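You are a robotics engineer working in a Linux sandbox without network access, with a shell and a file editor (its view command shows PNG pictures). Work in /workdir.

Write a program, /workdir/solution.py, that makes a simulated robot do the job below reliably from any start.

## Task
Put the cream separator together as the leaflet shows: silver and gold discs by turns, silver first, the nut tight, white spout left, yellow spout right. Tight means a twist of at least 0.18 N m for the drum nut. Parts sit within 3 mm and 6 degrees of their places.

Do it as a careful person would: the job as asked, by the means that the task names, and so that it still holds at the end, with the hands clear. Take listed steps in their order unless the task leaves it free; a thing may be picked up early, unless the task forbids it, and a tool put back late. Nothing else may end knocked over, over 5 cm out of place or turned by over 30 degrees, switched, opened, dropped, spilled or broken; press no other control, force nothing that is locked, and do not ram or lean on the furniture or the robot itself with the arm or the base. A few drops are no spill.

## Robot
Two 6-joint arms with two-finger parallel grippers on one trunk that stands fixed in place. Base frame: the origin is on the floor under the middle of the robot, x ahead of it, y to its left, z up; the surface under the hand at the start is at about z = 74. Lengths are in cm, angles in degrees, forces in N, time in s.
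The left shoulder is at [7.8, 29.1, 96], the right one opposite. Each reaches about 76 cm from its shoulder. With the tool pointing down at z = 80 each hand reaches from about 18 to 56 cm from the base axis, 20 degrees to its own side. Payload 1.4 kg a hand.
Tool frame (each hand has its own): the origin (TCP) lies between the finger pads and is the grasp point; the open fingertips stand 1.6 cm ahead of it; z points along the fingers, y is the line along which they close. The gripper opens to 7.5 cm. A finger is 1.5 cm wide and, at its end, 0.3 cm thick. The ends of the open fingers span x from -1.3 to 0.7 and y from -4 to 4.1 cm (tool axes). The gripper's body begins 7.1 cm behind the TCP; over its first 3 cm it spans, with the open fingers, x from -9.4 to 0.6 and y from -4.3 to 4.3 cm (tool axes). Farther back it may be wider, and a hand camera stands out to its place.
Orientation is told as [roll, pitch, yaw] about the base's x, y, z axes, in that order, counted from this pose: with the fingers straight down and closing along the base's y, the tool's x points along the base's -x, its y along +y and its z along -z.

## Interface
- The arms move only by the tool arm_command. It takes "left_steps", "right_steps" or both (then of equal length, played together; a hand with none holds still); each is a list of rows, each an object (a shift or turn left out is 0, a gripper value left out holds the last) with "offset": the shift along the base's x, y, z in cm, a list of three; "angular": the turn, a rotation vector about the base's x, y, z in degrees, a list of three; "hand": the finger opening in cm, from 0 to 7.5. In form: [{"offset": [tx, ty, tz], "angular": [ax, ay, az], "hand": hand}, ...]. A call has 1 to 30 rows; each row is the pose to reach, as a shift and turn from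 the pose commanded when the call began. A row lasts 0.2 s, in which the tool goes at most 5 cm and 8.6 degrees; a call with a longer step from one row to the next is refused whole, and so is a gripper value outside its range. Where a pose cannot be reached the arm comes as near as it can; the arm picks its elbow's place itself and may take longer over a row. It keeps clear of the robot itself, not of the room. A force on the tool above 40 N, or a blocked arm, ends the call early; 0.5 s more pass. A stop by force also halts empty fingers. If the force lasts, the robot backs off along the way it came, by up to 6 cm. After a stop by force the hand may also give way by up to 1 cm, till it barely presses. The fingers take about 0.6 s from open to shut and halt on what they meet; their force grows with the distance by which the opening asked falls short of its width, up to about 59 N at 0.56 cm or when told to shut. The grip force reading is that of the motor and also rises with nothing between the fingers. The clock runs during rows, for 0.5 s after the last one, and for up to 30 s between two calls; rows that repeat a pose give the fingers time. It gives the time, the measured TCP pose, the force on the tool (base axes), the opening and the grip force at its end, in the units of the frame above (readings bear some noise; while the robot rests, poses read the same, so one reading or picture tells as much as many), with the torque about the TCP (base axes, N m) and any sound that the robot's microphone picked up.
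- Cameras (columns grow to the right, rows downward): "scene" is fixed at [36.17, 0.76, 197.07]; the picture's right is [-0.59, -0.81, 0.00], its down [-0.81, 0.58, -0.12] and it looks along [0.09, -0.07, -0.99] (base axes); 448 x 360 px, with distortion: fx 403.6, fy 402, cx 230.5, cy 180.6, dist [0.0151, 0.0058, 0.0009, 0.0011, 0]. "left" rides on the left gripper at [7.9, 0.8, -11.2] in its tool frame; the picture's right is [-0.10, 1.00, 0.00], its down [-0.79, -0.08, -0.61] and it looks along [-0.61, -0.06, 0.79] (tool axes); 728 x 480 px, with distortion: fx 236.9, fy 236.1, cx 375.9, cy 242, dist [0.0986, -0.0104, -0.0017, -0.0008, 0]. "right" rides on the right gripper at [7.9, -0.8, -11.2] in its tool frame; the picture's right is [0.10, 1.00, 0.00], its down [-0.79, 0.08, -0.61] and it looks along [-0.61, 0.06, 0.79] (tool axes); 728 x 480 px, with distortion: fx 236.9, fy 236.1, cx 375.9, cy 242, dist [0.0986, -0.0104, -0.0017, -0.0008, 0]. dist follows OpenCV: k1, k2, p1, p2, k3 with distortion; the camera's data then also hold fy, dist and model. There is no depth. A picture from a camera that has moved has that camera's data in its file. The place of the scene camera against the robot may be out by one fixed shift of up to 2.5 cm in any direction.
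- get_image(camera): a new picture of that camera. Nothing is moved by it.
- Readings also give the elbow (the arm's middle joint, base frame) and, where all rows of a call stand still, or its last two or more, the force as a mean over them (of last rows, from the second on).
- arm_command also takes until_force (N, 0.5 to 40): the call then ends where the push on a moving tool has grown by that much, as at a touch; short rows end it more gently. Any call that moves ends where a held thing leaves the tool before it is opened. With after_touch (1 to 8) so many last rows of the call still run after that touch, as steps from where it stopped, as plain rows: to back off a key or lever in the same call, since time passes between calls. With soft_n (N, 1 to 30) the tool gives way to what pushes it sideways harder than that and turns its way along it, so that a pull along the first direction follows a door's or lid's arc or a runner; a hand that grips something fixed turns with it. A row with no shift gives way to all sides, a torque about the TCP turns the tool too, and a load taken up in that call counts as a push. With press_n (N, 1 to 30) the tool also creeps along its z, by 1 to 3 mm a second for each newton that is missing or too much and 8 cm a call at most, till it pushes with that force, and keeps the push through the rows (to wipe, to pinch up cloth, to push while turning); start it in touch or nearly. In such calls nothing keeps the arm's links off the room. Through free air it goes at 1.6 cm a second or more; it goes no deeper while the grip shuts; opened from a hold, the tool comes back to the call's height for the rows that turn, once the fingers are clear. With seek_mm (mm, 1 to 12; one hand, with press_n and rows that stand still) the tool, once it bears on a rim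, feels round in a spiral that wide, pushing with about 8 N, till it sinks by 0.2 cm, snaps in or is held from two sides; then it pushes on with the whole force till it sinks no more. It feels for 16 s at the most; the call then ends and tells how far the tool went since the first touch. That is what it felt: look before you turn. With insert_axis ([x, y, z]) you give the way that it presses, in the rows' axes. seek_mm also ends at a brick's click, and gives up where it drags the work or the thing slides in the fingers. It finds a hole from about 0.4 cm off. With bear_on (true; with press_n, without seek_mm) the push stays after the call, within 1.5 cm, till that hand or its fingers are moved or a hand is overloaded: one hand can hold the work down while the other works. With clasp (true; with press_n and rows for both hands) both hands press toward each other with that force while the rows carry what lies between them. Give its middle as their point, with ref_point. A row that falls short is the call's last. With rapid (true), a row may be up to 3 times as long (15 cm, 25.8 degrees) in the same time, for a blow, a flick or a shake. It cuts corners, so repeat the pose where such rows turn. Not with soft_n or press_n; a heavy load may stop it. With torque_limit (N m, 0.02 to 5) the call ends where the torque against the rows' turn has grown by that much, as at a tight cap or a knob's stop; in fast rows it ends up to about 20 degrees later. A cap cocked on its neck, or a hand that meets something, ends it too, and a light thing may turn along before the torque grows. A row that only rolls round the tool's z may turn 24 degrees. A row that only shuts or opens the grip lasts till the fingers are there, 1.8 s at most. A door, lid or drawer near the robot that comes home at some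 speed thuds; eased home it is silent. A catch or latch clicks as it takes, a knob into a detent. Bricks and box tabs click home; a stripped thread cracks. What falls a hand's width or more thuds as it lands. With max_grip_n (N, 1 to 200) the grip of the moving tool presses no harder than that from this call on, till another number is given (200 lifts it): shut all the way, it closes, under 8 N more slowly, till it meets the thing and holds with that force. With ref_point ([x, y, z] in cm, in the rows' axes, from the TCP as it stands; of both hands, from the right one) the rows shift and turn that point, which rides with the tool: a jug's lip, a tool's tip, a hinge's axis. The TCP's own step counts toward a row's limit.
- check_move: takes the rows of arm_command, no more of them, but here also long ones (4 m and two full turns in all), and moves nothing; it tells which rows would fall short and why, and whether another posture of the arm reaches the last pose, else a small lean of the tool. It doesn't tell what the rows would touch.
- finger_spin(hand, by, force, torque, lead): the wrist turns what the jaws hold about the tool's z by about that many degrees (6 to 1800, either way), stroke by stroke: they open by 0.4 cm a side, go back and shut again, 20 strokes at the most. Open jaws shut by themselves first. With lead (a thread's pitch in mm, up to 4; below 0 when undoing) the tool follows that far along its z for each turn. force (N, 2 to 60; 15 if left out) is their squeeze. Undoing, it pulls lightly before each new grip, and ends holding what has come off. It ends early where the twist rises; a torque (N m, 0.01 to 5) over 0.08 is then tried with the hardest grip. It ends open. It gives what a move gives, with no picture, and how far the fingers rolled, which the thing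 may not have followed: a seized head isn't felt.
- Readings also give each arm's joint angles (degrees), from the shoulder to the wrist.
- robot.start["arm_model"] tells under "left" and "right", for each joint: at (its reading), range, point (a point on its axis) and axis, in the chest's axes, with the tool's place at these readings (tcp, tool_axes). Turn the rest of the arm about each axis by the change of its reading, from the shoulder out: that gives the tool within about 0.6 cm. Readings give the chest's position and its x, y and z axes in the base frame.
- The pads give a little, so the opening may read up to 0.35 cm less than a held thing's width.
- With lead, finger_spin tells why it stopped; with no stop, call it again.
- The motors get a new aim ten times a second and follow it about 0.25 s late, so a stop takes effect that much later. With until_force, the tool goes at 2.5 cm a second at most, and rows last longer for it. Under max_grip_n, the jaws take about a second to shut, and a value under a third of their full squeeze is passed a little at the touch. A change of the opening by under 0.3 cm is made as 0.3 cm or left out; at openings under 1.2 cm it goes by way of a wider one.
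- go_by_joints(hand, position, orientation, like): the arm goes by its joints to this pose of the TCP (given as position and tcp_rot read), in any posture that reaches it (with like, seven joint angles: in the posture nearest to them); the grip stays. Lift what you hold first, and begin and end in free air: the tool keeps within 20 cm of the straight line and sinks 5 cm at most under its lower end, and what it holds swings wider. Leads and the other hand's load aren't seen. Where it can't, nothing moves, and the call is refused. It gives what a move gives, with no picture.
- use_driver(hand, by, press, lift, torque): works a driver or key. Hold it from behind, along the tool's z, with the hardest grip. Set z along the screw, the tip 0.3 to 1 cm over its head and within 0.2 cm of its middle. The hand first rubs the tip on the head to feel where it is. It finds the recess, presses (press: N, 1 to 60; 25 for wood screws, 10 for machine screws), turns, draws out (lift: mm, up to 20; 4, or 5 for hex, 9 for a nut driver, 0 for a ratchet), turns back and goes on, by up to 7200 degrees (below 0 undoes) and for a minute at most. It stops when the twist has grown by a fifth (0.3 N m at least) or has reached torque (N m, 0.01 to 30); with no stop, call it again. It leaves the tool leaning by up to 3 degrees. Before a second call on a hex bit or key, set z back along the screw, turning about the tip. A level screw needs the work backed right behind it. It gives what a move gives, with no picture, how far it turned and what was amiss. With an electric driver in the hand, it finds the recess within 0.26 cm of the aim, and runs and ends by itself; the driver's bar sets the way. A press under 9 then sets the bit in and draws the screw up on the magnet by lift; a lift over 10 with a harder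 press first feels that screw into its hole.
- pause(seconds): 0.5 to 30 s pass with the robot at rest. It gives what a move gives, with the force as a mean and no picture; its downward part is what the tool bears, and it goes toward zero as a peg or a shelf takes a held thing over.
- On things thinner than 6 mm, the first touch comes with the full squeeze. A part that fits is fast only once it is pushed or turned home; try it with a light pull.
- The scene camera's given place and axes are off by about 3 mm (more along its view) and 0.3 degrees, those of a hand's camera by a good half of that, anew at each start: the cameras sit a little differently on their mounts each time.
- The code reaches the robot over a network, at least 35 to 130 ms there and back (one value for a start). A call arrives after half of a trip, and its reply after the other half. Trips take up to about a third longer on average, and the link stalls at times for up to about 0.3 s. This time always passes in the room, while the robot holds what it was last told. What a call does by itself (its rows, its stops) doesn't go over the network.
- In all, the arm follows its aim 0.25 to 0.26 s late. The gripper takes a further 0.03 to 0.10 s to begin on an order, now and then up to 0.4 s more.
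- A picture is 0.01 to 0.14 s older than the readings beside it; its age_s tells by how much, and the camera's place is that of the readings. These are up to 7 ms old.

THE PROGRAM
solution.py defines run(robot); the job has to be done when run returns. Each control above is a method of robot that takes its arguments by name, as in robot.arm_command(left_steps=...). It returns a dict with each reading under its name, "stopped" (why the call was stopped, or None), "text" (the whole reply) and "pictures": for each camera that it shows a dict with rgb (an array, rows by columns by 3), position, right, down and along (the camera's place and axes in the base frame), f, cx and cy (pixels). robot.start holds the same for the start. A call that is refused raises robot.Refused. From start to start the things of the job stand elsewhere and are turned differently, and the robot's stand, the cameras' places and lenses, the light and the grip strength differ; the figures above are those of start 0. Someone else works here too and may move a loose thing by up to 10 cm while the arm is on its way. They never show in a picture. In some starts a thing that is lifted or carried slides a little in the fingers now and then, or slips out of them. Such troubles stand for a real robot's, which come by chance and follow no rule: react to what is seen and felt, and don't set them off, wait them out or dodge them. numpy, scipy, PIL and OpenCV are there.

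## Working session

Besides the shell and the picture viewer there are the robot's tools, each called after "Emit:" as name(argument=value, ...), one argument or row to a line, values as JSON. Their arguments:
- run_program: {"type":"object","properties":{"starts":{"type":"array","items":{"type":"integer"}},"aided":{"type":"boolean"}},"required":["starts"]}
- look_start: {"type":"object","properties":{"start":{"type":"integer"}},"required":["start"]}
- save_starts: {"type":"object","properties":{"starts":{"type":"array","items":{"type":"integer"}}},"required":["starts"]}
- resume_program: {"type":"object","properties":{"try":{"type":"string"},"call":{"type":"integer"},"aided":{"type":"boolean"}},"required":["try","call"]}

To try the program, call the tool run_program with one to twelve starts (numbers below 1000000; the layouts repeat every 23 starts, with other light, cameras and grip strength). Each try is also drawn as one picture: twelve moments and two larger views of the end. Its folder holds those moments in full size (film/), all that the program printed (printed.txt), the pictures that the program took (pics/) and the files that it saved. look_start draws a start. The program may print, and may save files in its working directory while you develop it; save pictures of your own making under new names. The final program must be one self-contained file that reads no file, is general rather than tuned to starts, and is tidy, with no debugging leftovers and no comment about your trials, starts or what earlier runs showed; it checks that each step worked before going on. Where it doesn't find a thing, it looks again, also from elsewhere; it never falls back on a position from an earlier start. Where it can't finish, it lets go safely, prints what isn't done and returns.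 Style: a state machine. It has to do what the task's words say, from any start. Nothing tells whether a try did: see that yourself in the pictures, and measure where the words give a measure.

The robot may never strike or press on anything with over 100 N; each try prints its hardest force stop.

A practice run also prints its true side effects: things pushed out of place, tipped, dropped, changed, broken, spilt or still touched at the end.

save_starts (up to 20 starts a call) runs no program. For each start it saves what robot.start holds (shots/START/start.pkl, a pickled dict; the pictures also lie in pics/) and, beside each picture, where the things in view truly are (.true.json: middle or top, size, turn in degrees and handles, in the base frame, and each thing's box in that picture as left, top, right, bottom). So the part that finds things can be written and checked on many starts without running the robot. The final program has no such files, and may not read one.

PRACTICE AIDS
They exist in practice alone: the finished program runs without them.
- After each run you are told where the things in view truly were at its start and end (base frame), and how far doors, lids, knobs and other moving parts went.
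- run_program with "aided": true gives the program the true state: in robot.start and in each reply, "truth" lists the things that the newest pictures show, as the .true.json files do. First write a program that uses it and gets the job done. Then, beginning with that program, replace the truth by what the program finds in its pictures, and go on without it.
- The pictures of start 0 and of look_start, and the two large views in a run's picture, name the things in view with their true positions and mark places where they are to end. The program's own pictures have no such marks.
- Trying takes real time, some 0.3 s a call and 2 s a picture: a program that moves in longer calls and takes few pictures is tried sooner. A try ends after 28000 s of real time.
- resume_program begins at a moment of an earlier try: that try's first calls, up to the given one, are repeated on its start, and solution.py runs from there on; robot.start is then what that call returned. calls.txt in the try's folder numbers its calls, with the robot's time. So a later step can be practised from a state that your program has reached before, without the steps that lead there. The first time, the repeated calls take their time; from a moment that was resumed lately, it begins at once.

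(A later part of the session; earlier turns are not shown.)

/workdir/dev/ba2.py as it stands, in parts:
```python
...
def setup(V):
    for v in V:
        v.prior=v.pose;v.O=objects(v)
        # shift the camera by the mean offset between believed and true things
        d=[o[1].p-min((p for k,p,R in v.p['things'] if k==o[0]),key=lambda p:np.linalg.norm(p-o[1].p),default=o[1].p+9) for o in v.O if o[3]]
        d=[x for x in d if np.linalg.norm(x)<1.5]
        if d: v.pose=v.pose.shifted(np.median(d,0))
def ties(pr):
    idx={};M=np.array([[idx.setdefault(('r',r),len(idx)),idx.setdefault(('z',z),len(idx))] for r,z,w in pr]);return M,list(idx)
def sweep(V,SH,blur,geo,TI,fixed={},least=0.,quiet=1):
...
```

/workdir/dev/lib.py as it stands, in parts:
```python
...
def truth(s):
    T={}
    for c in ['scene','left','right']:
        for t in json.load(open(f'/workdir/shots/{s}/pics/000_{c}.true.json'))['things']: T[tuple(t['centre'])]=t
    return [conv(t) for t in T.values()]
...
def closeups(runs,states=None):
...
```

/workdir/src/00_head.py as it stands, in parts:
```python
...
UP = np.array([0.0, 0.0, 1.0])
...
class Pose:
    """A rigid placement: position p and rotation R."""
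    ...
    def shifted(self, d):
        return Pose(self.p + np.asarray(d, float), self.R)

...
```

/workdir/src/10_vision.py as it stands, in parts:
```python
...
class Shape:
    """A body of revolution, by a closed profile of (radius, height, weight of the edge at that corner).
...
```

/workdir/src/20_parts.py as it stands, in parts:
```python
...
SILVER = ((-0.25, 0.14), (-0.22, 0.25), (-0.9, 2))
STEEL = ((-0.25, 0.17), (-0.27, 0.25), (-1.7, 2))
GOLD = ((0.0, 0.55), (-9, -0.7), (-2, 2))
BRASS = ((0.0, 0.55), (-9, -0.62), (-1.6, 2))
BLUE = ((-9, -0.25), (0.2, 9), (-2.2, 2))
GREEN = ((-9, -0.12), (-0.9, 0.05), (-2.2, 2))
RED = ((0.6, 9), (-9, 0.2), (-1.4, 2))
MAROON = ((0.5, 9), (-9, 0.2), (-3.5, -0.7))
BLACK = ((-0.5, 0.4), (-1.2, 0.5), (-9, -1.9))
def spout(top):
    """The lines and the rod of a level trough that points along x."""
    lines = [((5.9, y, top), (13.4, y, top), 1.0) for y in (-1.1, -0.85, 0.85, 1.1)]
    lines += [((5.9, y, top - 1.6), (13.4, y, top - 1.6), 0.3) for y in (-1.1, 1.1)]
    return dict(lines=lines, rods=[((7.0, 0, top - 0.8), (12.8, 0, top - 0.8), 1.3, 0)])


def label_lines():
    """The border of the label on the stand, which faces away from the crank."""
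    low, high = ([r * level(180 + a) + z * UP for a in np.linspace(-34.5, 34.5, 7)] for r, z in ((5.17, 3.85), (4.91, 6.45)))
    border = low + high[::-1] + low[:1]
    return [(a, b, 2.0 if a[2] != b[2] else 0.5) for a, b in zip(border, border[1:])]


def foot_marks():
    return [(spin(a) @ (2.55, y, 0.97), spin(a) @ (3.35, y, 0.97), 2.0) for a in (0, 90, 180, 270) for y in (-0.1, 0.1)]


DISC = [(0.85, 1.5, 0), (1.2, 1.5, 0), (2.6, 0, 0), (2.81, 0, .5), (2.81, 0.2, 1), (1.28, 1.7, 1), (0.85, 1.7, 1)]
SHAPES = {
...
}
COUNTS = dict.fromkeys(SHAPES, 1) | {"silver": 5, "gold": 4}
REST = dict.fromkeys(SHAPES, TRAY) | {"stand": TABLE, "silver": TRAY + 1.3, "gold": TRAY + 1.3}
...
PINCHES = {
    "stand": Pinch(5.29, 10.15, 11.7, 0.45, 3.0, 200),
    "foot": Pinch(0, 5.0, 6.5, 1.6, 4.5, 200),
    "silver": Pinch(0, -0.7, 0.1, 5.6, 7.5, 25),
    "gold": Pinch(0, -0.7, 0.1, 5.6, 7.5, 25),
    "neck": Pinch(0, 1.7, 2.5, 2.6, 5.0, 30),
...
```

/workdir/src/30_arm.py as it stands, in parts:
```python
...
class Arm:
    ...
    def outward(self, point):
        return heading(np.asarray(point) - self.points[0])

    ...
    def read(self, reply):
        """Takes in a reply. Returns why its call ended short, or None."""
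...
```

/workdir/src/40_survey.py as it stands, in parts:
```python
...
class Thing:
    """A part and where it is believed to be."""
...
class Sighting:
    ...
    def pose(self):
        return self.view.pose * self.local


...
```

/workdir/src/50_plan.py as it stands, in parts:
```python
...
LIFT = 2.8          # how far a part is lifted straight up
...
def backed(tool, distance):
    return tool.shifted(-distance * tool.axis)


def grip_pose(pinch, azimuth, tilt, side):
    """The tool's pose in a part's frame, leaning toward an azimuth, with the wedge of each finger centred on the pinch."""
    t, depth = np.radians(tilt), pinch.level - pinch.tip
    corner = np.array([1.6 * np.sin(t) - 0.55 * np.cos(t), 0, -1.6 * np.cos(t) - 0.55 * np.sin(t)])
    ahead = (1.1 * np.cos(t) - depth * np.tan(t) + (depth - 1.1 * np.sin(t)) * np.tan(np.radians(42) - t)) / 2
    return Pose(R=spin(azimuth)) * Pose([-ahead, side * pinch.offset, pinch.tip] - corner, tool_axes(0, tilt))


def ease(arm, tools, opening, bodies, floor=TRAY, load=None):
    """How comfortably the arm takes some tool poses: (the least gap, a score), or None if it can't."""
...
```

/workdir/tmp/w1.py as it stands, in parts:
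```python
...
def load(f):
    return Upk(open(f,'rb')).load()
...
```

```bash
cd /workdir; export OMP_NUM_THREADS=1 OPENBLAS_NUM_THREADS=1; python3 - <<'E'
s=open('src/20_parts.py').read()
a=s.index('DISC = [');b=s.index('COUNTS =')
s=s[:a]+'''DISC = [(0.84, 1.5, 0), (1.2, 1.5, 0), (2.65, 0, 0), (2.81, 0.22, 1), (1.28, 1.7, 1), (0.84, 1.7, 1)]
SHAPES = {
    "stand": Shape([(0, 0, 0), (7.5, 0.1, .7), (7.5, 0.97, .7), (7.0, 1.5, .5), (5.24, 1.5, .2), (4.64, 8.05, .1), (5.38, 9.2, .3),
                    (5.38, 11.52, .7), (5.2, 11.8, .3), (5.0, 11.8, 1), (5.0, 9.95, .2), (0, 9.95, 0)], MAROON, label_lines(),
                   [((4.9, 0, 6), (8.4, 0, 6), 0.55, 1), ((8.6, 0, 6), (8.6, -6.3, 6), 0.55, 0.5),
                    ((9.0, -6.3, 6), (13.4, -6.3, 6), 0.8, 1)]),
    "foot": Shape([(0, 0, 0), (3.42, 0.1, .5), (3.42, 0.97, 1), (2.46, 0.97, .7), (1.25, 2.06, .5), (0.81, 2.06, .3),
                   (0.81, 8.0, .5), (0.61, 8.15, 0), (0.61, 9.5, .3), (0.48, 9.7, 1), (0, 9.7, 0)], STEEL, foot_marks(), period=90.0),
    "silver": Shape(DISC, SILVER),
    "gold": Shape(DISC, GOLD),
    "neck": Shape([(0.82, 1.4, 0), (1.1, 1.3, 0), (2.6, 0, 0), (2.86, 0.03, 1), (1.22, 1.45, .3), (1.22, 2.8, 1), (0.82, 2.8, 1)], BLUE),
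    "hood": Shape([(0.84, 6.2, 0), (3.05, 4.3, 0), (3.05, 0, 0), (3.29, 0, .5), (3.29, 4.5, 1), (1.79, 6.0, .5),
                   (1.79, 7.2, 1), (0.84, 7.2, 1)], STEEL),
    "nut": Shape([(0.62, 0, 0), (1.48, 0, .5), (1.48, 1.4, 1), (0.62, 1.4, 1)], BRASS),
    "white": Shape([(3.69, 0.8, .7), (5.55, 0.8, 0), (5.55, 0, 0), (5.85, 0, 1), (5.85, 5.6, 1), (5.57, 5.6, 1),
                    (5.57, 1.1, .3), (4.0, 1.1, 0), (4.0, 2.6, .7), (3.69, 2.6, .7)], SILVER, **spout(2.3)),
    "yellow": Shape([(2.48, 0.7, .7), (5.1, 0.7, 0), (5.1, 0, 0), (5.45, 0, 0), (5.45, 0.7, 0), (5.85, 0.7, 1), (5.85, 4.6, 1),
                     (5.6, 4.6, 1), (5.6, 0.95, .3), (2.48, 0.95, 1)], GOLD, **spout(2.4)),
    "chamber": Shape([(0, 0.7, 0), (5.1, 0.7, 0), (5.1, 0, 0), (5.45, 0, 0), (5.45, 0.7, 0), (5.85, 0.7, 1), (5.85, 4.0, 1),
                      (5.6, 4.0, 1), (5.6, 0.96, .3), (3.12, 0.96, .2), (3.12, 1.77, .7), (2.92, 1.77, .7), (2.92, 0.96, .3),
                      (0, 0.96, 0)], GREEN),
    "float": Shape([(0, 0, 0), (2.6, 0.1, 1), (2.6, 0.98, .7), (2.42, 1.22, .5), (0.81, 1.22, .2), (0.81, 2.5, .4),
                    (0.6, 2.7, .5), (0, 2.7, 0)], RED),
    "bowl": Shape([(0.86, 0.6, 0), (5.1, 0.6, 0), (5.1, 0, 0), (5.45, 0, 0), (5.45, 1.1, .3), (8.0, 4.0, .7), (8.0, 8.5, 1),
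                   (7.7, 8.5, 1), (7.7, 4.0, .5), (5.18, 1.4, .3), (1.2, 1.4, 0), (1.2, 3.4, 1), (0.86, 3.4, 1)], STEEL),
    "plug": Shape([(0, 0, 0), (0.6, 0, 0), (0.6, 9.0, 0), (1.2, 9.0, 1), (1.2, 10.6, .5), (1.0, 10.8, .7), (0, 10.8, 0)], BLACK),
}
'''+s[b:]
s=s.replace("((5.17, 3.85), (4.91, 6.45))","((5.07, 3.85), (4.82, 6.4))")
open('src/20_parts.py','w').write(s)
E
cat > tmp/b1.py <<'E'
exec(open('/workdir/dev/ba2.py').read())
V=closeups(sys.argv[1].split(','));print(len(V));setup(V)
SH=dict(SHAPES);TI={k:ties(s.profile) for k,s in SH.items()}
FX={k:[('z',s.height)] for k,s in SH.items()}
for b in (5,4,3,2,1.5,1.2,1): sweep(V,SH,b,False,TI)
sweep(V,SH,.8,False,TI,quiet=0)
for b in (1,1,.8,.8,.7,.7): sweep(V,SH,b,True,TI,FX,least=.3)
sweep(V,SH,.7,True,TI,FX,least=.3,quiet=0)
for k in SH:
    d=SH[k].profile-SHAPES[k].profile
    print(k,[('%g,%g'%tuple(p[:2]),'%.2f,%.2f'%tuple(q[:2])) for p,q,e in zip(SHAPES[k].profile,SH[k].profile,d) if p[2] and abs(e).max()>.035])
E
python3 tmp/b1.py 014,016,018,029,031,032; cat tmp/p2.py; ls tmp/*.pkl
```

```text
146
blur 0.8 {'stand': '0.66/71', 'yellow': '0.72/22', 'foot': '0.75/47', 'gold': '0.70/120', 'silver': '0.69/113', 'hood': '0.72/21', 'neck': '0.80/6', 'white': '0.69/18', 'bowl': '0.69/18', 'nut': '0.84/2', 'float': '0.71/11', 'chamber': '0.81/13', 'plug': '0.79/6'}
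blur 0.7 {'stand': '0.67/71', 'yellow': '0.74/22', 'foot': '0.78/47', 'gold': '0.74/119', 'silver': '0.75/112', 'hood': '0.72/21', 'neck': '0.80/6', 'white': '0.74/18', 'bowl': '0.72/18', 'nut': '0.84/2', 'float': '0.79/11', 'chamber': '0.83/13', 'plug': '0.81/6'}
stand [('7.5,0.1', '7.51,0.16'), ('4.64,8.05', '4.63,8.11')]
foot [('3.42,0.1', '3.43,0.14')]
silver []
gold []
neck []
hood []
nut []
white []
yellow [('5.6,4.6', '5.64,4.60'), ('5.6,0.95', '5.64,0.96')]
chamber [('5.6,4', '5.65,4.00'), ('5.6,0.96', '5.65,0.94')]
float [('2.6,0.1', '2.60,0.20')]
bowl [('5.45,1.1', '5.38,1.13')]
plug []
exec(open('dev/lib.py').read())
for s in map(int,sys.argv[1:]):
    arms,V,T=pickle.load(open(f'tmp/w{s}.pkl','rb'))
    for t in T: t.shape=SHAPES[t.kind]
    st=[t for t in T if t.kind=='stand'][0];st.pose=Pose([*Floor(V,st).goal,74]);loose=[t for t in T if t is not st];stack=[st]
    H=[(HOLDERS[t.kind],Pose([*t.pose.p[:2],REST[t.kind]])) for t in loose if t.kind in HOLDERS];o=[];t0=time.time()
    for step in STEPS:
        pairs=sorted(itertools.product(arms,[t for t in loose if t.kind==step.kind]),key=lambda p:np.linalg.norm(p[1].pose.p-p[0].points[0]));g=None
        for a,t in pairs:
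            g=plan_grip(a,t,step,st.pose,[x.body for x in loose+stack]+H,[x.body for x in loose+stack if x is not t]+H)
            if g: break
        o.append(step.kind+(':%s%d'%(a.hand[0],round(angle_between(-UP,g.axis))) if g else ':NONE'))
        if pairs: loose.remove(t);t.pose=st.pose*Pose(UP*step.seat,spin(step.turn or 0));stack.append(t)
    print(s,*o,'%.0fs'%(time.time()-t0))
tmp/b1.pkl
tmp/ba1.pkl
tmp/g0.pkl
tmp/g21.pkl
tmp/g25.pkl
tmp/w0.pkl
tmp/w1.pkl
tmp/w2.pkl
tmp/w3.pkl
tmp/w4.pkl
tmp/w5.pkl
```

```bash
cd /workdir; export OMP_NUM_THREADS=1 OPENBLAS_NUM_THREADS=1; sed -i 's/(5.6, 4.6, 1), (5.6, 0.95, .3)/(5.63, 4.6, 1), (5.63, 0.95, .3)/; s/(5.6, 4.0, 1), (5.6, 0.96, .3)/(5.64, 4.0, 1), (5.64, 0.96, .3)/; s/(2.6, 0.1, 1), (2.6, 0.98/(2.6, 0.18, 1), (2.6, 0.98/; s/(7.5, 0.1, .7)/(7.5, 0.15, .7)/' src/20_parts.py
cat >> tmp/p2.py <<'E'
E
sed -i "s/        o.append(step.kind+(':%s%d'.*/        o.append(step.kind[:3]+(':%s%d'%(a.hand[0],round(angle_between(-UP,g.axis))) if g else ':NONE'))\n        if pairs and not g:\n            a,t=pairs[0];pinch=PINCHES[t.kind];print(t.kind,t.pose.p,st.pose.p,[(x.kind,x.pose.p) for x in loose])\n            for tilt in TILTS:\n                E=[ease(a,[T.shifted(LIFT*UP),T,backed(T,3),backed(T,6)],pinch.opening,[x.body for x in loose+stack]+H) for side in(-1,1) for lean in range(-80,81,10) for T in [t.pose*grip_pose(pinch,a.outward(t.pose.p)+lean-t.pose.yaw,tilt,side)]]\n                print(tilt,'%.2f'%max([e[0] for e in E if e],default=-9),[plan_setting(b,step,grip_pose(pinch,0,tilt,1).inverse(),st.pose,[x.body for x in stack]) is not None for b in arms],end='; ')/" tmp/p2.py; python3 tmp/p2.py 0 1 2 3 4 5
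```

```text
0 foo:l15 sil:l20 gol:l20 sil:l20 gol:l20 sil:l20 gol:l20 sil:l25 gol:l20 sil:l30 nec:l20 hoo:l25 nut:l20 whi:r10 yel:r15 cha:r45 flo:r15 bow:r35 plu:r35 18s
float [ 37.7  -15.07  74.88] [37.  -2.5 74. ] [('float', array([ 37.7 , -15.07,  74.88])), ('bowl', array([ 66.6 , -44.54,  74.05])), ('plug', array([ 38.97, -25.13,  75.12]))]
0 -1.69 [False, False]; 5 -2.27 [False, False]; 10 -2.32 [False, False]; 15 -3.45 [True, True]; 20 -3.98 [True, True]; 25 -3.16 [True, True]; 30 -2.51 [True, True]; 35 -2.40 [True, True]; 40 -2.30 [True, True]; 45 -1.76 [True, True]; 50 -1.45 [True, True]; 55 -0.66 [True, True]; 1 foo:l15 sil:l20 gol:l20 sil:l15 gol:l15 sil:l15 gol:l15 sil:l20 gol:l15 sil:l20 nec:l15 hoo:l15 nut:l15 whi:r15 yel:r15 cha:r55 flo:NONE bow:r35 plu:r35 22s
float [ 38.73 -25.32  75.05] [37. -9. 74.] [('float', array([ 38.73, -25.32,  75.05])), ('bowl', array([ 69.34, -57.25,  74.57])), ('plug', array([ 40.1 , -34.5 ,  74.82]))]
0 0.30 [False, False]; 5 -0.17 [False, False]; 10 -0.74 [False, True]; 15 -1.54 [False, True]; 20 -1.51 [False, True]; 25 -1.87 [True, True]; 30 -1.14 [True, True]; 35 -0.71 [True, True]; 40 -0.44 [True, True]; 45 -0.73 [True, True]; 50 -0.78 [True, True]; 55 -0.36 [True, True]; bowl [ 69.34 -57.25  74.57] [37. -9. 74.] [('bowl', array([ 69.34, -57.25,  74.57])), ('plug', array([ 40.1 , -34.5 ,  74.82]))]
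0 -9.00 [False, False]; 5 -9.00 [False, False]; 10 -9.00 [False, False]; 15 -9.00 [False, True]; 20 -9.00 [False, True]; 25 -9.00 [False, True]; 30 -9.00 [True, True]; 35 -9.00 [True, True]; 40 -9.00 [True, True]; 45 -9.00 [True, True]; 50 -9.00 [True, True]; 55 -9.00 [True, True]; 2 foo:l20 sil:l20 gol:l20 sil:l20 gol:l20 sil:l20 gol:l20 sil:l30 gol:l20 sil:l35 nec:l25 hoo:l25 nut:l25 whi:r0 yel:r15 cha:r35 flo:NONE bow:NONE plu:r30 19s
3 foo:l15 sil:l20 gol:l20 sil:l15 gol:l15 sil:l15 gol:l15 sil:l25 gol:l15 sil:l25 nec:l20 hoo:l20 nut:l20 whi:r10 yel:r15 cha:r55 flo:r30 bow:r25 plu:r30 19s
4 foo:l15 sil:l20 gol:l20 sil:l15 gol:l15 sil:l15 gol:l15 sil:l15 gol:r15 sil:l25 nec:l20 hoo:l20 nut:NONE whi:r10 yel:r15 cha:r30 flo:r15 bow:r35 plu:r35 18s
5 foo:l15 sil:l20 gol:l20 sil:l20 gol:l20 sil:l20 gol:l20 sil:l25 gol:l20 sil:l30 nec:l20 hoo:l20 nut:l20 whi:r10 yel:r15 cha:r30 flo:r30 bow:r25 plu:r30 19s
```

```bash
cd /workdir; export OMP_NUM_THREADS=1 OPENBLAS_NUM_THREADS=1; cat > tmp/p3.py <<'E'
exec(open('dev/lib.py').read())
arms,V,T=pickle.load(open(f'tmp/w2.pkl','rb'));a=arms[1]
print(np.degrees(a.limits))
for kind,P in (('bowl',(69.3,-57.3,74.8)),('bowl',(72,-60,74.8)),('chamber',(73,-35,74.8)),('chamber',(76,-45,74.8))):
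  t=Thing(kind,Pose(P));pinch=PINCHES[kind];print(kind,P)
  for tilt in range(40,91,10):
    o=[]
    for side in(-1,1):
      for lean in range(-80,81,10):
        X=t.pose*grip_pose(pinch,a.outward(t.pose.p)+lean,tilt,side);e=ease(a,[X.shifted(LIFT*UP),X,backed(X,3),backed(X,6)],pinch.opening,[t.body])
        if e: o.append('%d/%d:%.2f'%(side,lean,e[0]))
    print(' ',tilt,*o)
for s in range(6):
    arms,V,T=pickle.load(open(f'tmp/w{s}.pkl','rb'));print(s,*['%s %.0f,%.0f'%(t.kind[:3],*t.pose.p[:2]) for t in sorted(T,key=lambda t:t.kind) if t.kind not in('gold','silver')])
E
python3 tmp/p3.py
```

```text
[[-143.  168.]
 [ -83.  113.]
 [  22.  170.]
 [ -85.   85.]
 [  14.  166.]
 [-114.  114.]]
bowl (69.3, -57.3, 74.8)
  40
  50 -1/-50:0.97 -1/-40:0.97 -1/-30:0.97 -1/-20:0.97 -1/-10:0.97 1/10:0.97 1/20:0.97 1/30:0.97 1/40:0.97 1/50:0.97
  60 -1/-60:0.60 -1/-50:0.60 -1/-40:0.60 -1/-30:0.60 -1/-20:0.60 -1/-10:0.60 -1/0:0.60 1/0:0.60 1/10:0.60 1/20:0.60 1/30:0.60 1/40:0.60 1/50:0.60 1/60:0.60
  70 -1/-60:0.09 -1/-50:0.09 -1/-40:0.09 -1/-30:0.09 -1/-20:0.09 -1/-10:0.09 -1/0:0.09 -1/10:0.09 1/-10:0.09 1/0:0.09 1/10:0.09 1/20:0.09 1/30:0.09 1/40:0.09 1/50:0.09 1/60:0.09
  80 -1/-70:-2.55 -1/-60:-2.55 -1/-50:-2.55 -1/-40:-2.55 -1/-30:-2.55 -1/-20:-2.55 -1/-10:-2.55 -1/0:-2.55 1/0:-2.55 1/10:-2.55 1/20:-2.55 1/30:-2.55 1/40:-2.55 1/50:-2.55 1/60:-2.55
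  90
bowl (72, -60, 74.8)
  40
  50
  60 -1/-40:0.60 -1/-30:0.60 -1/-20:0.60 1/20:0.60 1/30:0.60 1/40:0.60
  70 -1/-50:0.09 -1/-40:0.09 -1/-30:0.09 -1/-20:0.09 -1/-10:0.09 1/10:0.09 1/20:0.09 1/30:0.09 1/40:0.09 1/50:0.09
  80 -1/-50:-2.55 -1/-40:-2.55 -1/-30:-2.55 1/30:-2.55 1/40:-2.55 1/50:-2.55
  90
chamber (73, -35, 74.8)
  40
  50 -1/-50:0.86 -1/-40:0.86 -1/-30:0.86 -1/-20:0.86 -1/-10:0.86 -1/0:0.87 -1/10:0.87 1/-10:0.87 1/0:0.87 1/10:0.87 1/20:0.87 1/30:0.87 1/40:0.87 1/50:0.87
  60 -1/-60:-1.02 -1/-50:-1.02 -1/-40:-1.02 -1/-30:-1.02 -1/-20:-1.02 -1/-10:-1.02 -1/0:-1.02 -1/10:-1.02 -1/20:-1.02 1/-20:-1.02 1/-10:-1.02 1/0:-1.02 1/10:-1.02 1/20:-1.02 1/30:-1.02 1/40:-1.02 1/50:-1.02 1/60:-1.02
  70 -1/-60:-3.78 -1/-50:-3.78 -1/-40:-3.78 -1/-30:-3.78 -1/-20:-3.78 -1/-10:-3.78 -1/0:-3.78 -1/10:-3.78 -1/20:-3.78 1/-30:-3.78 1/-20:-3.78 1/-10:-3.78 1/0:-3.78 1/10:-3.78 1/20:-3.78 1/30:-3.78 1/40:-3.78 1/50:-3.78 1/60:-3.78
  80 -1/-60:-6.45 -1/-50:-6.45 -1/-40:-6.45 -1/-30:-6.45 -1/-20:-6.45 -1/-10:-6.45 -1/0:-6.45 -1/10:-6.45 -1/20:-6.45 1/-20:-6.45 1/-10:-6.45 1/0:-6.45 1/10:-6.45 1/20:-6.45 1/30:-6.45 1/40:-6.45 1/50:-6.45 1/60:-6.45
  90
chamber (76, -45, 74.8)
  40
  50
  60 -1/-40:-1.02 -1/-30:-1.02 -1/-20:-1.02 -1/-10:-1.02 1/10:-1.02 1/20:-1.02 1/30:-1.02 1/40:-1.02
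  70 -1/-50:-3.78 -1/-40:-3.78 -1/-30:-3.78 -1/-20:-3.78 -1/-10:-3.78 -1/0:-3.78 1/0:-3.78 1/10:-3.78 1/20:-3.78 1/30:-3.78 1/40:-3.78 1/50:-3.78
  80 -1/-40:-6.45 -1/-30:-6.45 -1/-20:-6.45 -1/-10:-6.45 1/10:-6.45 1/20:-6.45 1/30:-6.45 1/40:-6.45
  90
0 bow 59,-58 cha 70,-31 flo 41,-27 foo 42,15 hoo 53,14 nec 31,22 nut 36,37 plu 41,-35 sta 53,-9 whi 40,-53 yel 52,-28
1 bow 67,-45 cha 73,-23 flo 38,-15 foo 39,23 hoo 50,25 nec 34,37 nut 37,46 plu 39,-25 sta 51,0 whi 35,-42 yel 51,-19
2 bow 69,-57 cha 70,-33 flo 39,-25 foo 39,11 hoo 52,16 nec 37,26 nut 37,34 plu 40,-34 sta 55,-8 whi 42,-52 yel 52,-28
3 bow 56,-52 cha 74,-34 flo 38,-27 foo 40,16 hoo 53,13 nec 39,25 nut 33,36 plu 39,-35 sta 58,-3 whi 39,-53 yel 51,-29
4 bow 59,-62 cha 66,-36 flo 33,-30 foo 37,10 hoo 54,5 nec 31,18 plu 23,-17 sta 52,-14 whi 34,-57 yel 47,-34
5 bow 59,-55 cha 67,-34 flo 37,-27 foo 35,12 hoo 51,11 nec 37,23 nut 32,34 plu 39,-35 sta 53,-9 whi 37,-51 yel 50,-29
```

```bash
cd /workdir; export OMP_NUM_THREADS=1 OPENBLAS_NUM_THREADS=1; cat > tmp/p4.py <<'E'
exec(open('dev/lib.py').read())
arms,V,T=pickle.load(open(f'tmp/w2.pkl','rb'));print([(t.pose.axis,len(t.sightings)) for t in T if t.kind=='bowl'])
for s in sorted(int(x.split('/')[-1]) for x in glob.glob('shots/*')):
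    if s>22: continue
    G=truth(s);print(s,*['%s %.0f,%.0f%s'%(k[:3],*P.p[:2],'(%.0f)'%np.hypot(P.p[0]-6,P.p[1]+30) if k=='chamber' else '/%.0f'%P.yaw if k in('stand','white','yellow') else '')+('T%d'%t['tilt'] if t['tilt'] else '') for k,P,t in sorted(G,key=lambda g:g[0]) if k not in('gold','silver') or t['tilt']])
E
python3 tmp/p4.py
```

```text
[(array([ 0.09, -0.13,  0.99]), 5)]
0 cha 70,-31(64) foo 42,14 hoo 53,13 nec 31,22T12 sta 53,-9/35 whi 40,-53/90 yel 52,-28/-90
1 cha 73,-22(67)T8 foo 39,23 hoo 50,25 nec 34,37 sta 51,1/117 whi 35,-41/-81 yel 51,-18/-90
2 cha 70,-32(64) foo 39,10 hoo 52,16 nec 36,26 sta 55,-8/24 whi 43,-52/-158 yel 52,-28/-89
3 cha 74,-33(68)T7 foo 40,16 hoo 52,13 nec 39,25 sta 58,-3/-111 whi 38,-53/90 yel 50,-29/-90
4 cha 66,-35(60) foo 37,10 hoo 54,5 nec 31,18 sta 52,-13/-1 whi 34,-57/-80 yel 47,-33/-88
5 cha 67,-34(61) foo 35,11 hoo 51,10 nec 37,22 sta 53,-9/-11 whi 37,-51/-81 yel 50,-29/-90
6 cha 67,-30(61) foo 36,11 hoo 46,13 nec 26,21T12 sta 52,-9/71 whi 35,-53/91 yel 46,-28/-89
7 cha 69,-26(63) foo 31,16T12 hoo 52,19 nec 37,29 sta 53,-5/78 whi 42,-46/178 yel 49,-24/-91
8 cha 69,-31(63) foo 35,10 hoo 47,13 nec 37,22 sta 54,-10/117 whi 40,-52/-132 yel 50,-29/-89
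9 cha 65,-37(60) foo 30,11 hoo 48,16 nec 32,24 sta 52,-15/91 whi 31,-58/87 yel 46,-34/-90
10 cha 65,-27(59) foo 37,18 hoo 49,21 nec 32,31 sta 51,1/12 whi 32,-49/91 yel 44,-24/-89
11 cha 69,-28(63) foo 40,11 hoo 51,16 nec 40,28 sta 59,-6/169 whi 47,-52/-95 yel 51,-30/-92
12 cha 70,-28(64) foo 37,12 hoo 53,18 nec 33,25T15 sta 51,-5/-28 whi 40,-54/90 yel 52,-30/-90
13 cha 72,-38(66)T8 foo 42,14 hoo 53,11 nec 31,24T12 sta 52,-4/-89 whi 40,-51/-97 yel 50,-29/-91
14 cha 67,-28(61) foo 28,17 hoo 48,18 nec 28,31 sta 51,-1/27 whi 35,-48/90 yel 50,-23/-87
15 cha 73,-30(67)T7 foo 35,10 hoo 47,12 nec 31,25T12 sta 59,-8/-173 whi 38,-53/90 yel 50,-26/1
16 cha 61,-28(55) foo 34,16 hoo 50,17 nec 31,31T14 sta 54,-3/2 whi 30,-46/-88 yel 46,-24/-93
17 cha 66,-29(60) foo 34,16 hoo 44,22 nec 30,32 sta 52,-7/85 whi 32,-52/89 yel 45,-28/-91
18 cha 63,-26(57) foo 31,20 hoo 52,21 nec 37,29 sta 52,-7/79 whi 34,-48/90 yel 46,-23/-90
19 cha 66,-28(60) foo 31,18 hoo 49,16 nec 28,28 sta 52,0/10 whi 34,-48/90 yel 51,-24/91
20 cha 61,-34(55) foo 38,11 hoo 48,5 nec 28,17T16 sta 51,-14/28 whi 34,-58/90 yel 46,-34/-90
21 cha 68,-29(62) foo 34,19 hoo 52,12 nec 38,30 sta 56,-9/6 whi 38,-54/87 yel 51,-30/-93
22 cha 64,-32(58) foo 43,13 hoo 52,14 nec 36,26 sta 52,-7/21 whi 38,-53/90 yel 50,-29/-90
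```

```bash
cd /workdir; grep -h "stroke\|stand \[\|lean in\|by hand\|miss" runs/014_start0/log.txt | cut -c1-170 | head -60; grep -h "stroke\|stand \[\|lean in" runs/013_start11/log.txt | cut -c1-150 | head -30
```

```text
44 stroke right [53.23 -9.18 73.89] 35.26 -> [47.72 -9.28 73.89] -16.74 tilt 13.00
47   seen stand [-0.11  0.   -0.22] m 0.75 lean 1.2
52   seen stand [0.08 0.17 0.19] m 0.74 lean 1.0
55   miss [-0.56 -0.04 -0.13] [ 0.17  1.61 -3.97] F [10.   2.9 -0.4] [-7.83 -1.65  0.  ] 0.56
56   miss [-1.05 -0.02 -0.14] [ 0.22  2.89 -4.59] F [11.2  2.8 -0.8] [-9.61 -1.19  0.  ] 0.53
57   miss [-1.43 -0.22 -0.09] [ 0.45  3.55 -5.59] F [11.3  2.  -2.1] [-12.83  -0.65   0.  ] 0.53
58   miss [-1.41 -0.   -0.13] [ 0.88  3.73 -4.45] F [14.7  2.1  0.2] [-17.14  -0.71   0.  ] 0.47
59   miss [-1.37  0.15 -0.09] [ 1.06  3.61 -3.36] F [18.2 -1.7  2.3] [-20.94  -0.09   0.  ] 0.50
60   miss [-1.42  0.47 -0.12] [ 1.65  3.73 -2.19] F [19.3 -3.7  2. ] [-20.88   1.05   0.  ] 0.50
61   miss [-1.42  0.75 -0.15] [ 2.29  3.83 -0.91] F [19.3 -7.9  3.1] [-20.73   2.77   0.  ] 0.50
62   miss [-1.56  1.14 -0.14] [ 3.04  4.15 -0.15] F [ 18.8 -11.6   4. ] [-20.39   4.81   0.  ] 0.50
63   miss [-1.53  1.56 -0.19] [3.83 3.97 0.95] F [ 18.4 -14.7   3.9] [-19.74   7.13   0.  ] 0.50
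64   miss [-0.98  1.47 -0.22] [4.19 2.95 1.87] F [ 14.8 -14.2   3.6] [-18.68   9.59   0.  ] 0.50
65   miss [-0.86  1.7  -0.25] [4.27 2.65 2.14] F [ 17.  -19.2   4.9] [-17.4   11.73   0.  ] 0.50
66   miss [-0.65  1.88 -0.39] [4.81 2.53 2.27] F [ 15.6 -20.1   4.9] [-15.85  13.7    0.  ] 0.50
67   miss [-0.76  1.76 -0.33] [4.79 2.37 2.59] F [ 10.9 -23.5   9.2] [-14.43  14.97   0.  ] 0.50
68   miss [-0.8   1.72 -0.3 ] [4.77 2.23 2.71] F [ 11.6 -26.1  11.4] [-13.62  15.54   0.  ] 0.50
69   miss [-0.79  1.69 -0.32] [4.72 2.43 2.86] F [ 13.8 -24.6  13.6] [-13.13  15.85   0.  ] 0.50
70 lean in hand 1.39 [ 48.51 -11.55  73.86] 0.65
71 by hand [ 48.9  -11.68  73.89] -19.48 5.31
77 stand [ 49.77 -12.62  73.9 ] -17.90
77 stroke right [ 49.77 -12.62  73.9 ] -17.90 -> [ 44.36 -11.56  73.9 ] 34.10 tilt 21.00
80   seen stand [-0.35 -0.24 -0.15] m 0.68 lean 1.0
85   seen stand [ 0.06 -0.16  0.02] m 0.66 lean 1.1
88   miss [-0.26 -0.29 -0.23] [-0.71  0.82  1.94] F [ 9.2 -3.4 -3.5] [-7.5   2.79  0.  ] 0.53
89   miss [-0.46 -0.37 -0.19] [-0.89  1.83  2.09] F [ 6.8 -1.7 -6.1] [-8.47  1.33  0.  ] 0.53
90   miss [-0.66 -0.43 -0.18] [-1.08  1.92  2.36] F [ 8.9 -0.1 -5.5] [-10.01  -0.35   0.  ] 0.53
91   miss [-0.56 -0.53 -0.2 ] [-1.34  1.77  1.39] F [ 9.7  2.9 -4. ] [-12.09  -2.24   0.  ] 0.53
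92   miss [-0.43 -0.62 -0.19] [-1.34  1.32  0.79] F [10.4  4.8 -0.8] [-13.81  -4.43   0.  ] 0.53
93   miss [-0.34 -0.64 -0.17] [-1.56  1.21  0.32] F [10.6  5.9  0.7] [-15.1  -6.9   0. ] 0.53
94   miss [-0.28 -0.6  -0.14] [-1.44  1.29 -0.11] F [11.4  8.2 -0.2] [-16.1   -9.42   0.  ] 0.53
95   miss [-0.39 -0.57 -0.13] [-1.44  1.57  0.26] F [10.3  8.8  1.9] [-16.35 -11.24   0.  ] 0.53
96   miss [-0.45 -0.58 -0.12] [-1.61  1.31  0.49] F [9.6 8.8 1.4] [-16.07 -11.96   0.  ] 0.53
97   miss [-0.51 -0.73 -0.11] [-1.88  1.41  0.95] F [10.6 10.2 -0.4] [-15.86 -12.58   0.  ] 0.53
98   miss [-0.34 -0.72 -0.14] [-2.06  1.05  0.34] F [11.3 12.1 -0.3] [-15.5  -13.26   0.  ] 0.53
99   miss [-0.27 -0.78 -0.16] [-2.24  1.    0.2 ] F [ 9.7 11.9  1.8] [-14.87 -14.09   0.  ] 0.53
100   miss [-0.26 -0.76 -0.07] [-1.97  0.7   0.01] F [ 3.6 10.9  4.4] [-14.35 -14.46   0.  ] 0.53
101   miss [-0.26 -0.76 -0.07] [-1.91  0.62  0.01] F [ 5.2 11.7  3.5] [-13.91 -14.75   0.  ] 0.53
102   miss [-0.27 -0.73 -0.13] [-2.1   0.85 -0.1 ] F [ 8.6 14.7  3. ] [-13.52 -14.97   0.  ] 0.53
103 lean in hand 1.68 [ 44.57 -11.26  73.83] 0.64
104 by hand [ 44.72 -10.6   73.9 ] 34.17 2.27
110 stand [ 44.92 -10.23  73.97] 32.82
110 stroke right [ 44.92 -10.23  73.97] 32.82 -> [39.7  -8.44 73.97] -19.18 tilt 5.00
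113   seen stand [-0.33 -0.18 -0.17] m 0.71 lean 0.9
118   seen stand [ 0.13 -0.18  0.01] m 0.71 lean 1.0
121   miss [-0.47 -0.05 -0.09] [-0.11  1.84 -3.66] F [ 7.1  2.6 -4.1] [-7.89  1.33  0.  ] 0.53
122   miss [-0.68  0.18 -0.12] [ 0.54  2.39 -3.74] F [11.3 -0.3 -4. ] [-9.17  1.76  0.  ] 0.50
123   miss [-0.65  0.33 -0.13] [ 0.99  2.18 -3.22] F [12.9 -3.8 -1.3] [-11.05   2.89   0.  ] 0.50
124   miss [-0.37  0.57 -0.15] [ 1.48  1.67 -1.69] F [13.4 -6.3 -2.2] [-12.79   4.46   0.  ] 0.50
125   miss [-0.16  0.76 -0.16] [ 1.83  1.15 -0.98] F [12.9 -9.9 -2. ] [-13.66   6.71   0.  ] 0.50
126   miss [ 0.33  0.64 -0.2 ] [1.77 0.39 0.51] F [ 10.2 -11.2  -5.9] [-13.84   9.53   0.  ] 0.50
127   miss [ 0.59  0.51 -0.23] [ 1.15 -0.54  0.95] F [  8.9 -14.7  -0.6] [-12.51  11.97   0.  ] 0.50
128   miss [ 0.95  0.35 -0.3 ] [ 0.76 -1.47  2.03] F [  6.2 -15.3  -2.8] [-10.36  13.99   0.  ] 0.50
129   miss [ 0.93  0.46 -0.24] [ 0.93 -2.09  1.14] F [  5.4 -18.9   6. ] [-7.11 15.49  0.  ] 0.50
130   miss [ 1.19  0.07 -0.39] [ 0.61 -2.25  3.01] F [  0.3 -11.6  -6.8] [-3.9  17.28  0.  ] 0.50
131   miss [ 0.98  0.04 -0.35] [-0.01 -2.47  2.25] F [  1.3 -15.3   0.3] [ 0.14 17.89  0.  ] 0.50
132   miss [ 0.9  -0.37 -0.49] [-0.98 -2.18  3.65] F [-3.8 -7.8 -8.9] [ 2.98 17.48  0.  ] 0.50
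133   miss [ 0.87 -0.5  -0.39] [-1.1  -2.31  4.45] F [-8.8 -7.6 -8.4] [ 5.03 15.75  0.  ] 0.50
134   miss [ 0.81 -0.43 -0.39] [-1.12 -2.22  4.44] F [-8.3 -6.2 -9.2] [ 6.68 13.64  0.  ] 0.50
135   miss [ 0.73 -0.33 -0.41] [-1.09 -2.21  4.04] F [-8.4 -5.7 -8.8] [ 7.66 11.74  0.  ] 0.50
45 stroke left [58.99 -5.91 73.79] 170.31 -> [38.33 -8.59 73.79] 114.31 tilt 40.00
49   seen stand [ 0.07  0.07 -0.16] m 0.58 lean 0.9
54   seen stand [-0.06  0.19  0.04] m 0.57 lean 0.7
```

```bash
cd /workdir; python3 - <<'E'
import cv2,pickle,numpy as np
d=pickle.load(open('runs/032_start0/data.pkl','rb'))
f=cv2.imread('runs/032_start0/film.png');print(f.shape)
a=cv2.imread('runs/032_start0/film/11_1331s.png');print(a.shape)
cv2.imwrite('tmp/a.png',f[f.shape[0]*55//100:])
E
grep -A14 "^776 STATE" runs/032_start0/log.txt | cut -c1-130
```

```text
(1000, 1280, 3)
(400, 640, 3)
776 STATE lower 18 pic 19
777   low 24.10 [-0.51 -0.44 23.76] [ 1.   0.4 -1.3]
778   low 23.70 [-0.47 -0.41 23.48] [0.5 1.  1.7]
779   low 23.30 [-0.43 -0.38 23.38] [ 0.7 -0.2  6.6]
779 lowered bowl [-0.43 -0.38 23.38] seat 22.85
779 STATE let_go 18 pic 19
782 STATE check 19 pic 19
783   stack [ 0.56 -0.05  0.07] lean 0.1 m 0.26 w 53 [0.14 0.1  0.19]
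783 placed bowl [ 0.09 -0.3  23.49] lean 0.9 yaw 60 m 0.25
783 STATE choose 19 pic 20
783 pick plug right [ 40.68 -34.7   75.12] tilt 35.00
783 STATE pick 19 pic 20
786   seen plug [ 0.8  -0.37 -0.16] m 0.74 lean 1.7
789   seen plug [-0.34  0.1   0.16] m 0.76 lean 1.2
790   at grip [-0.11 -0.04 -0.1 ] None
```

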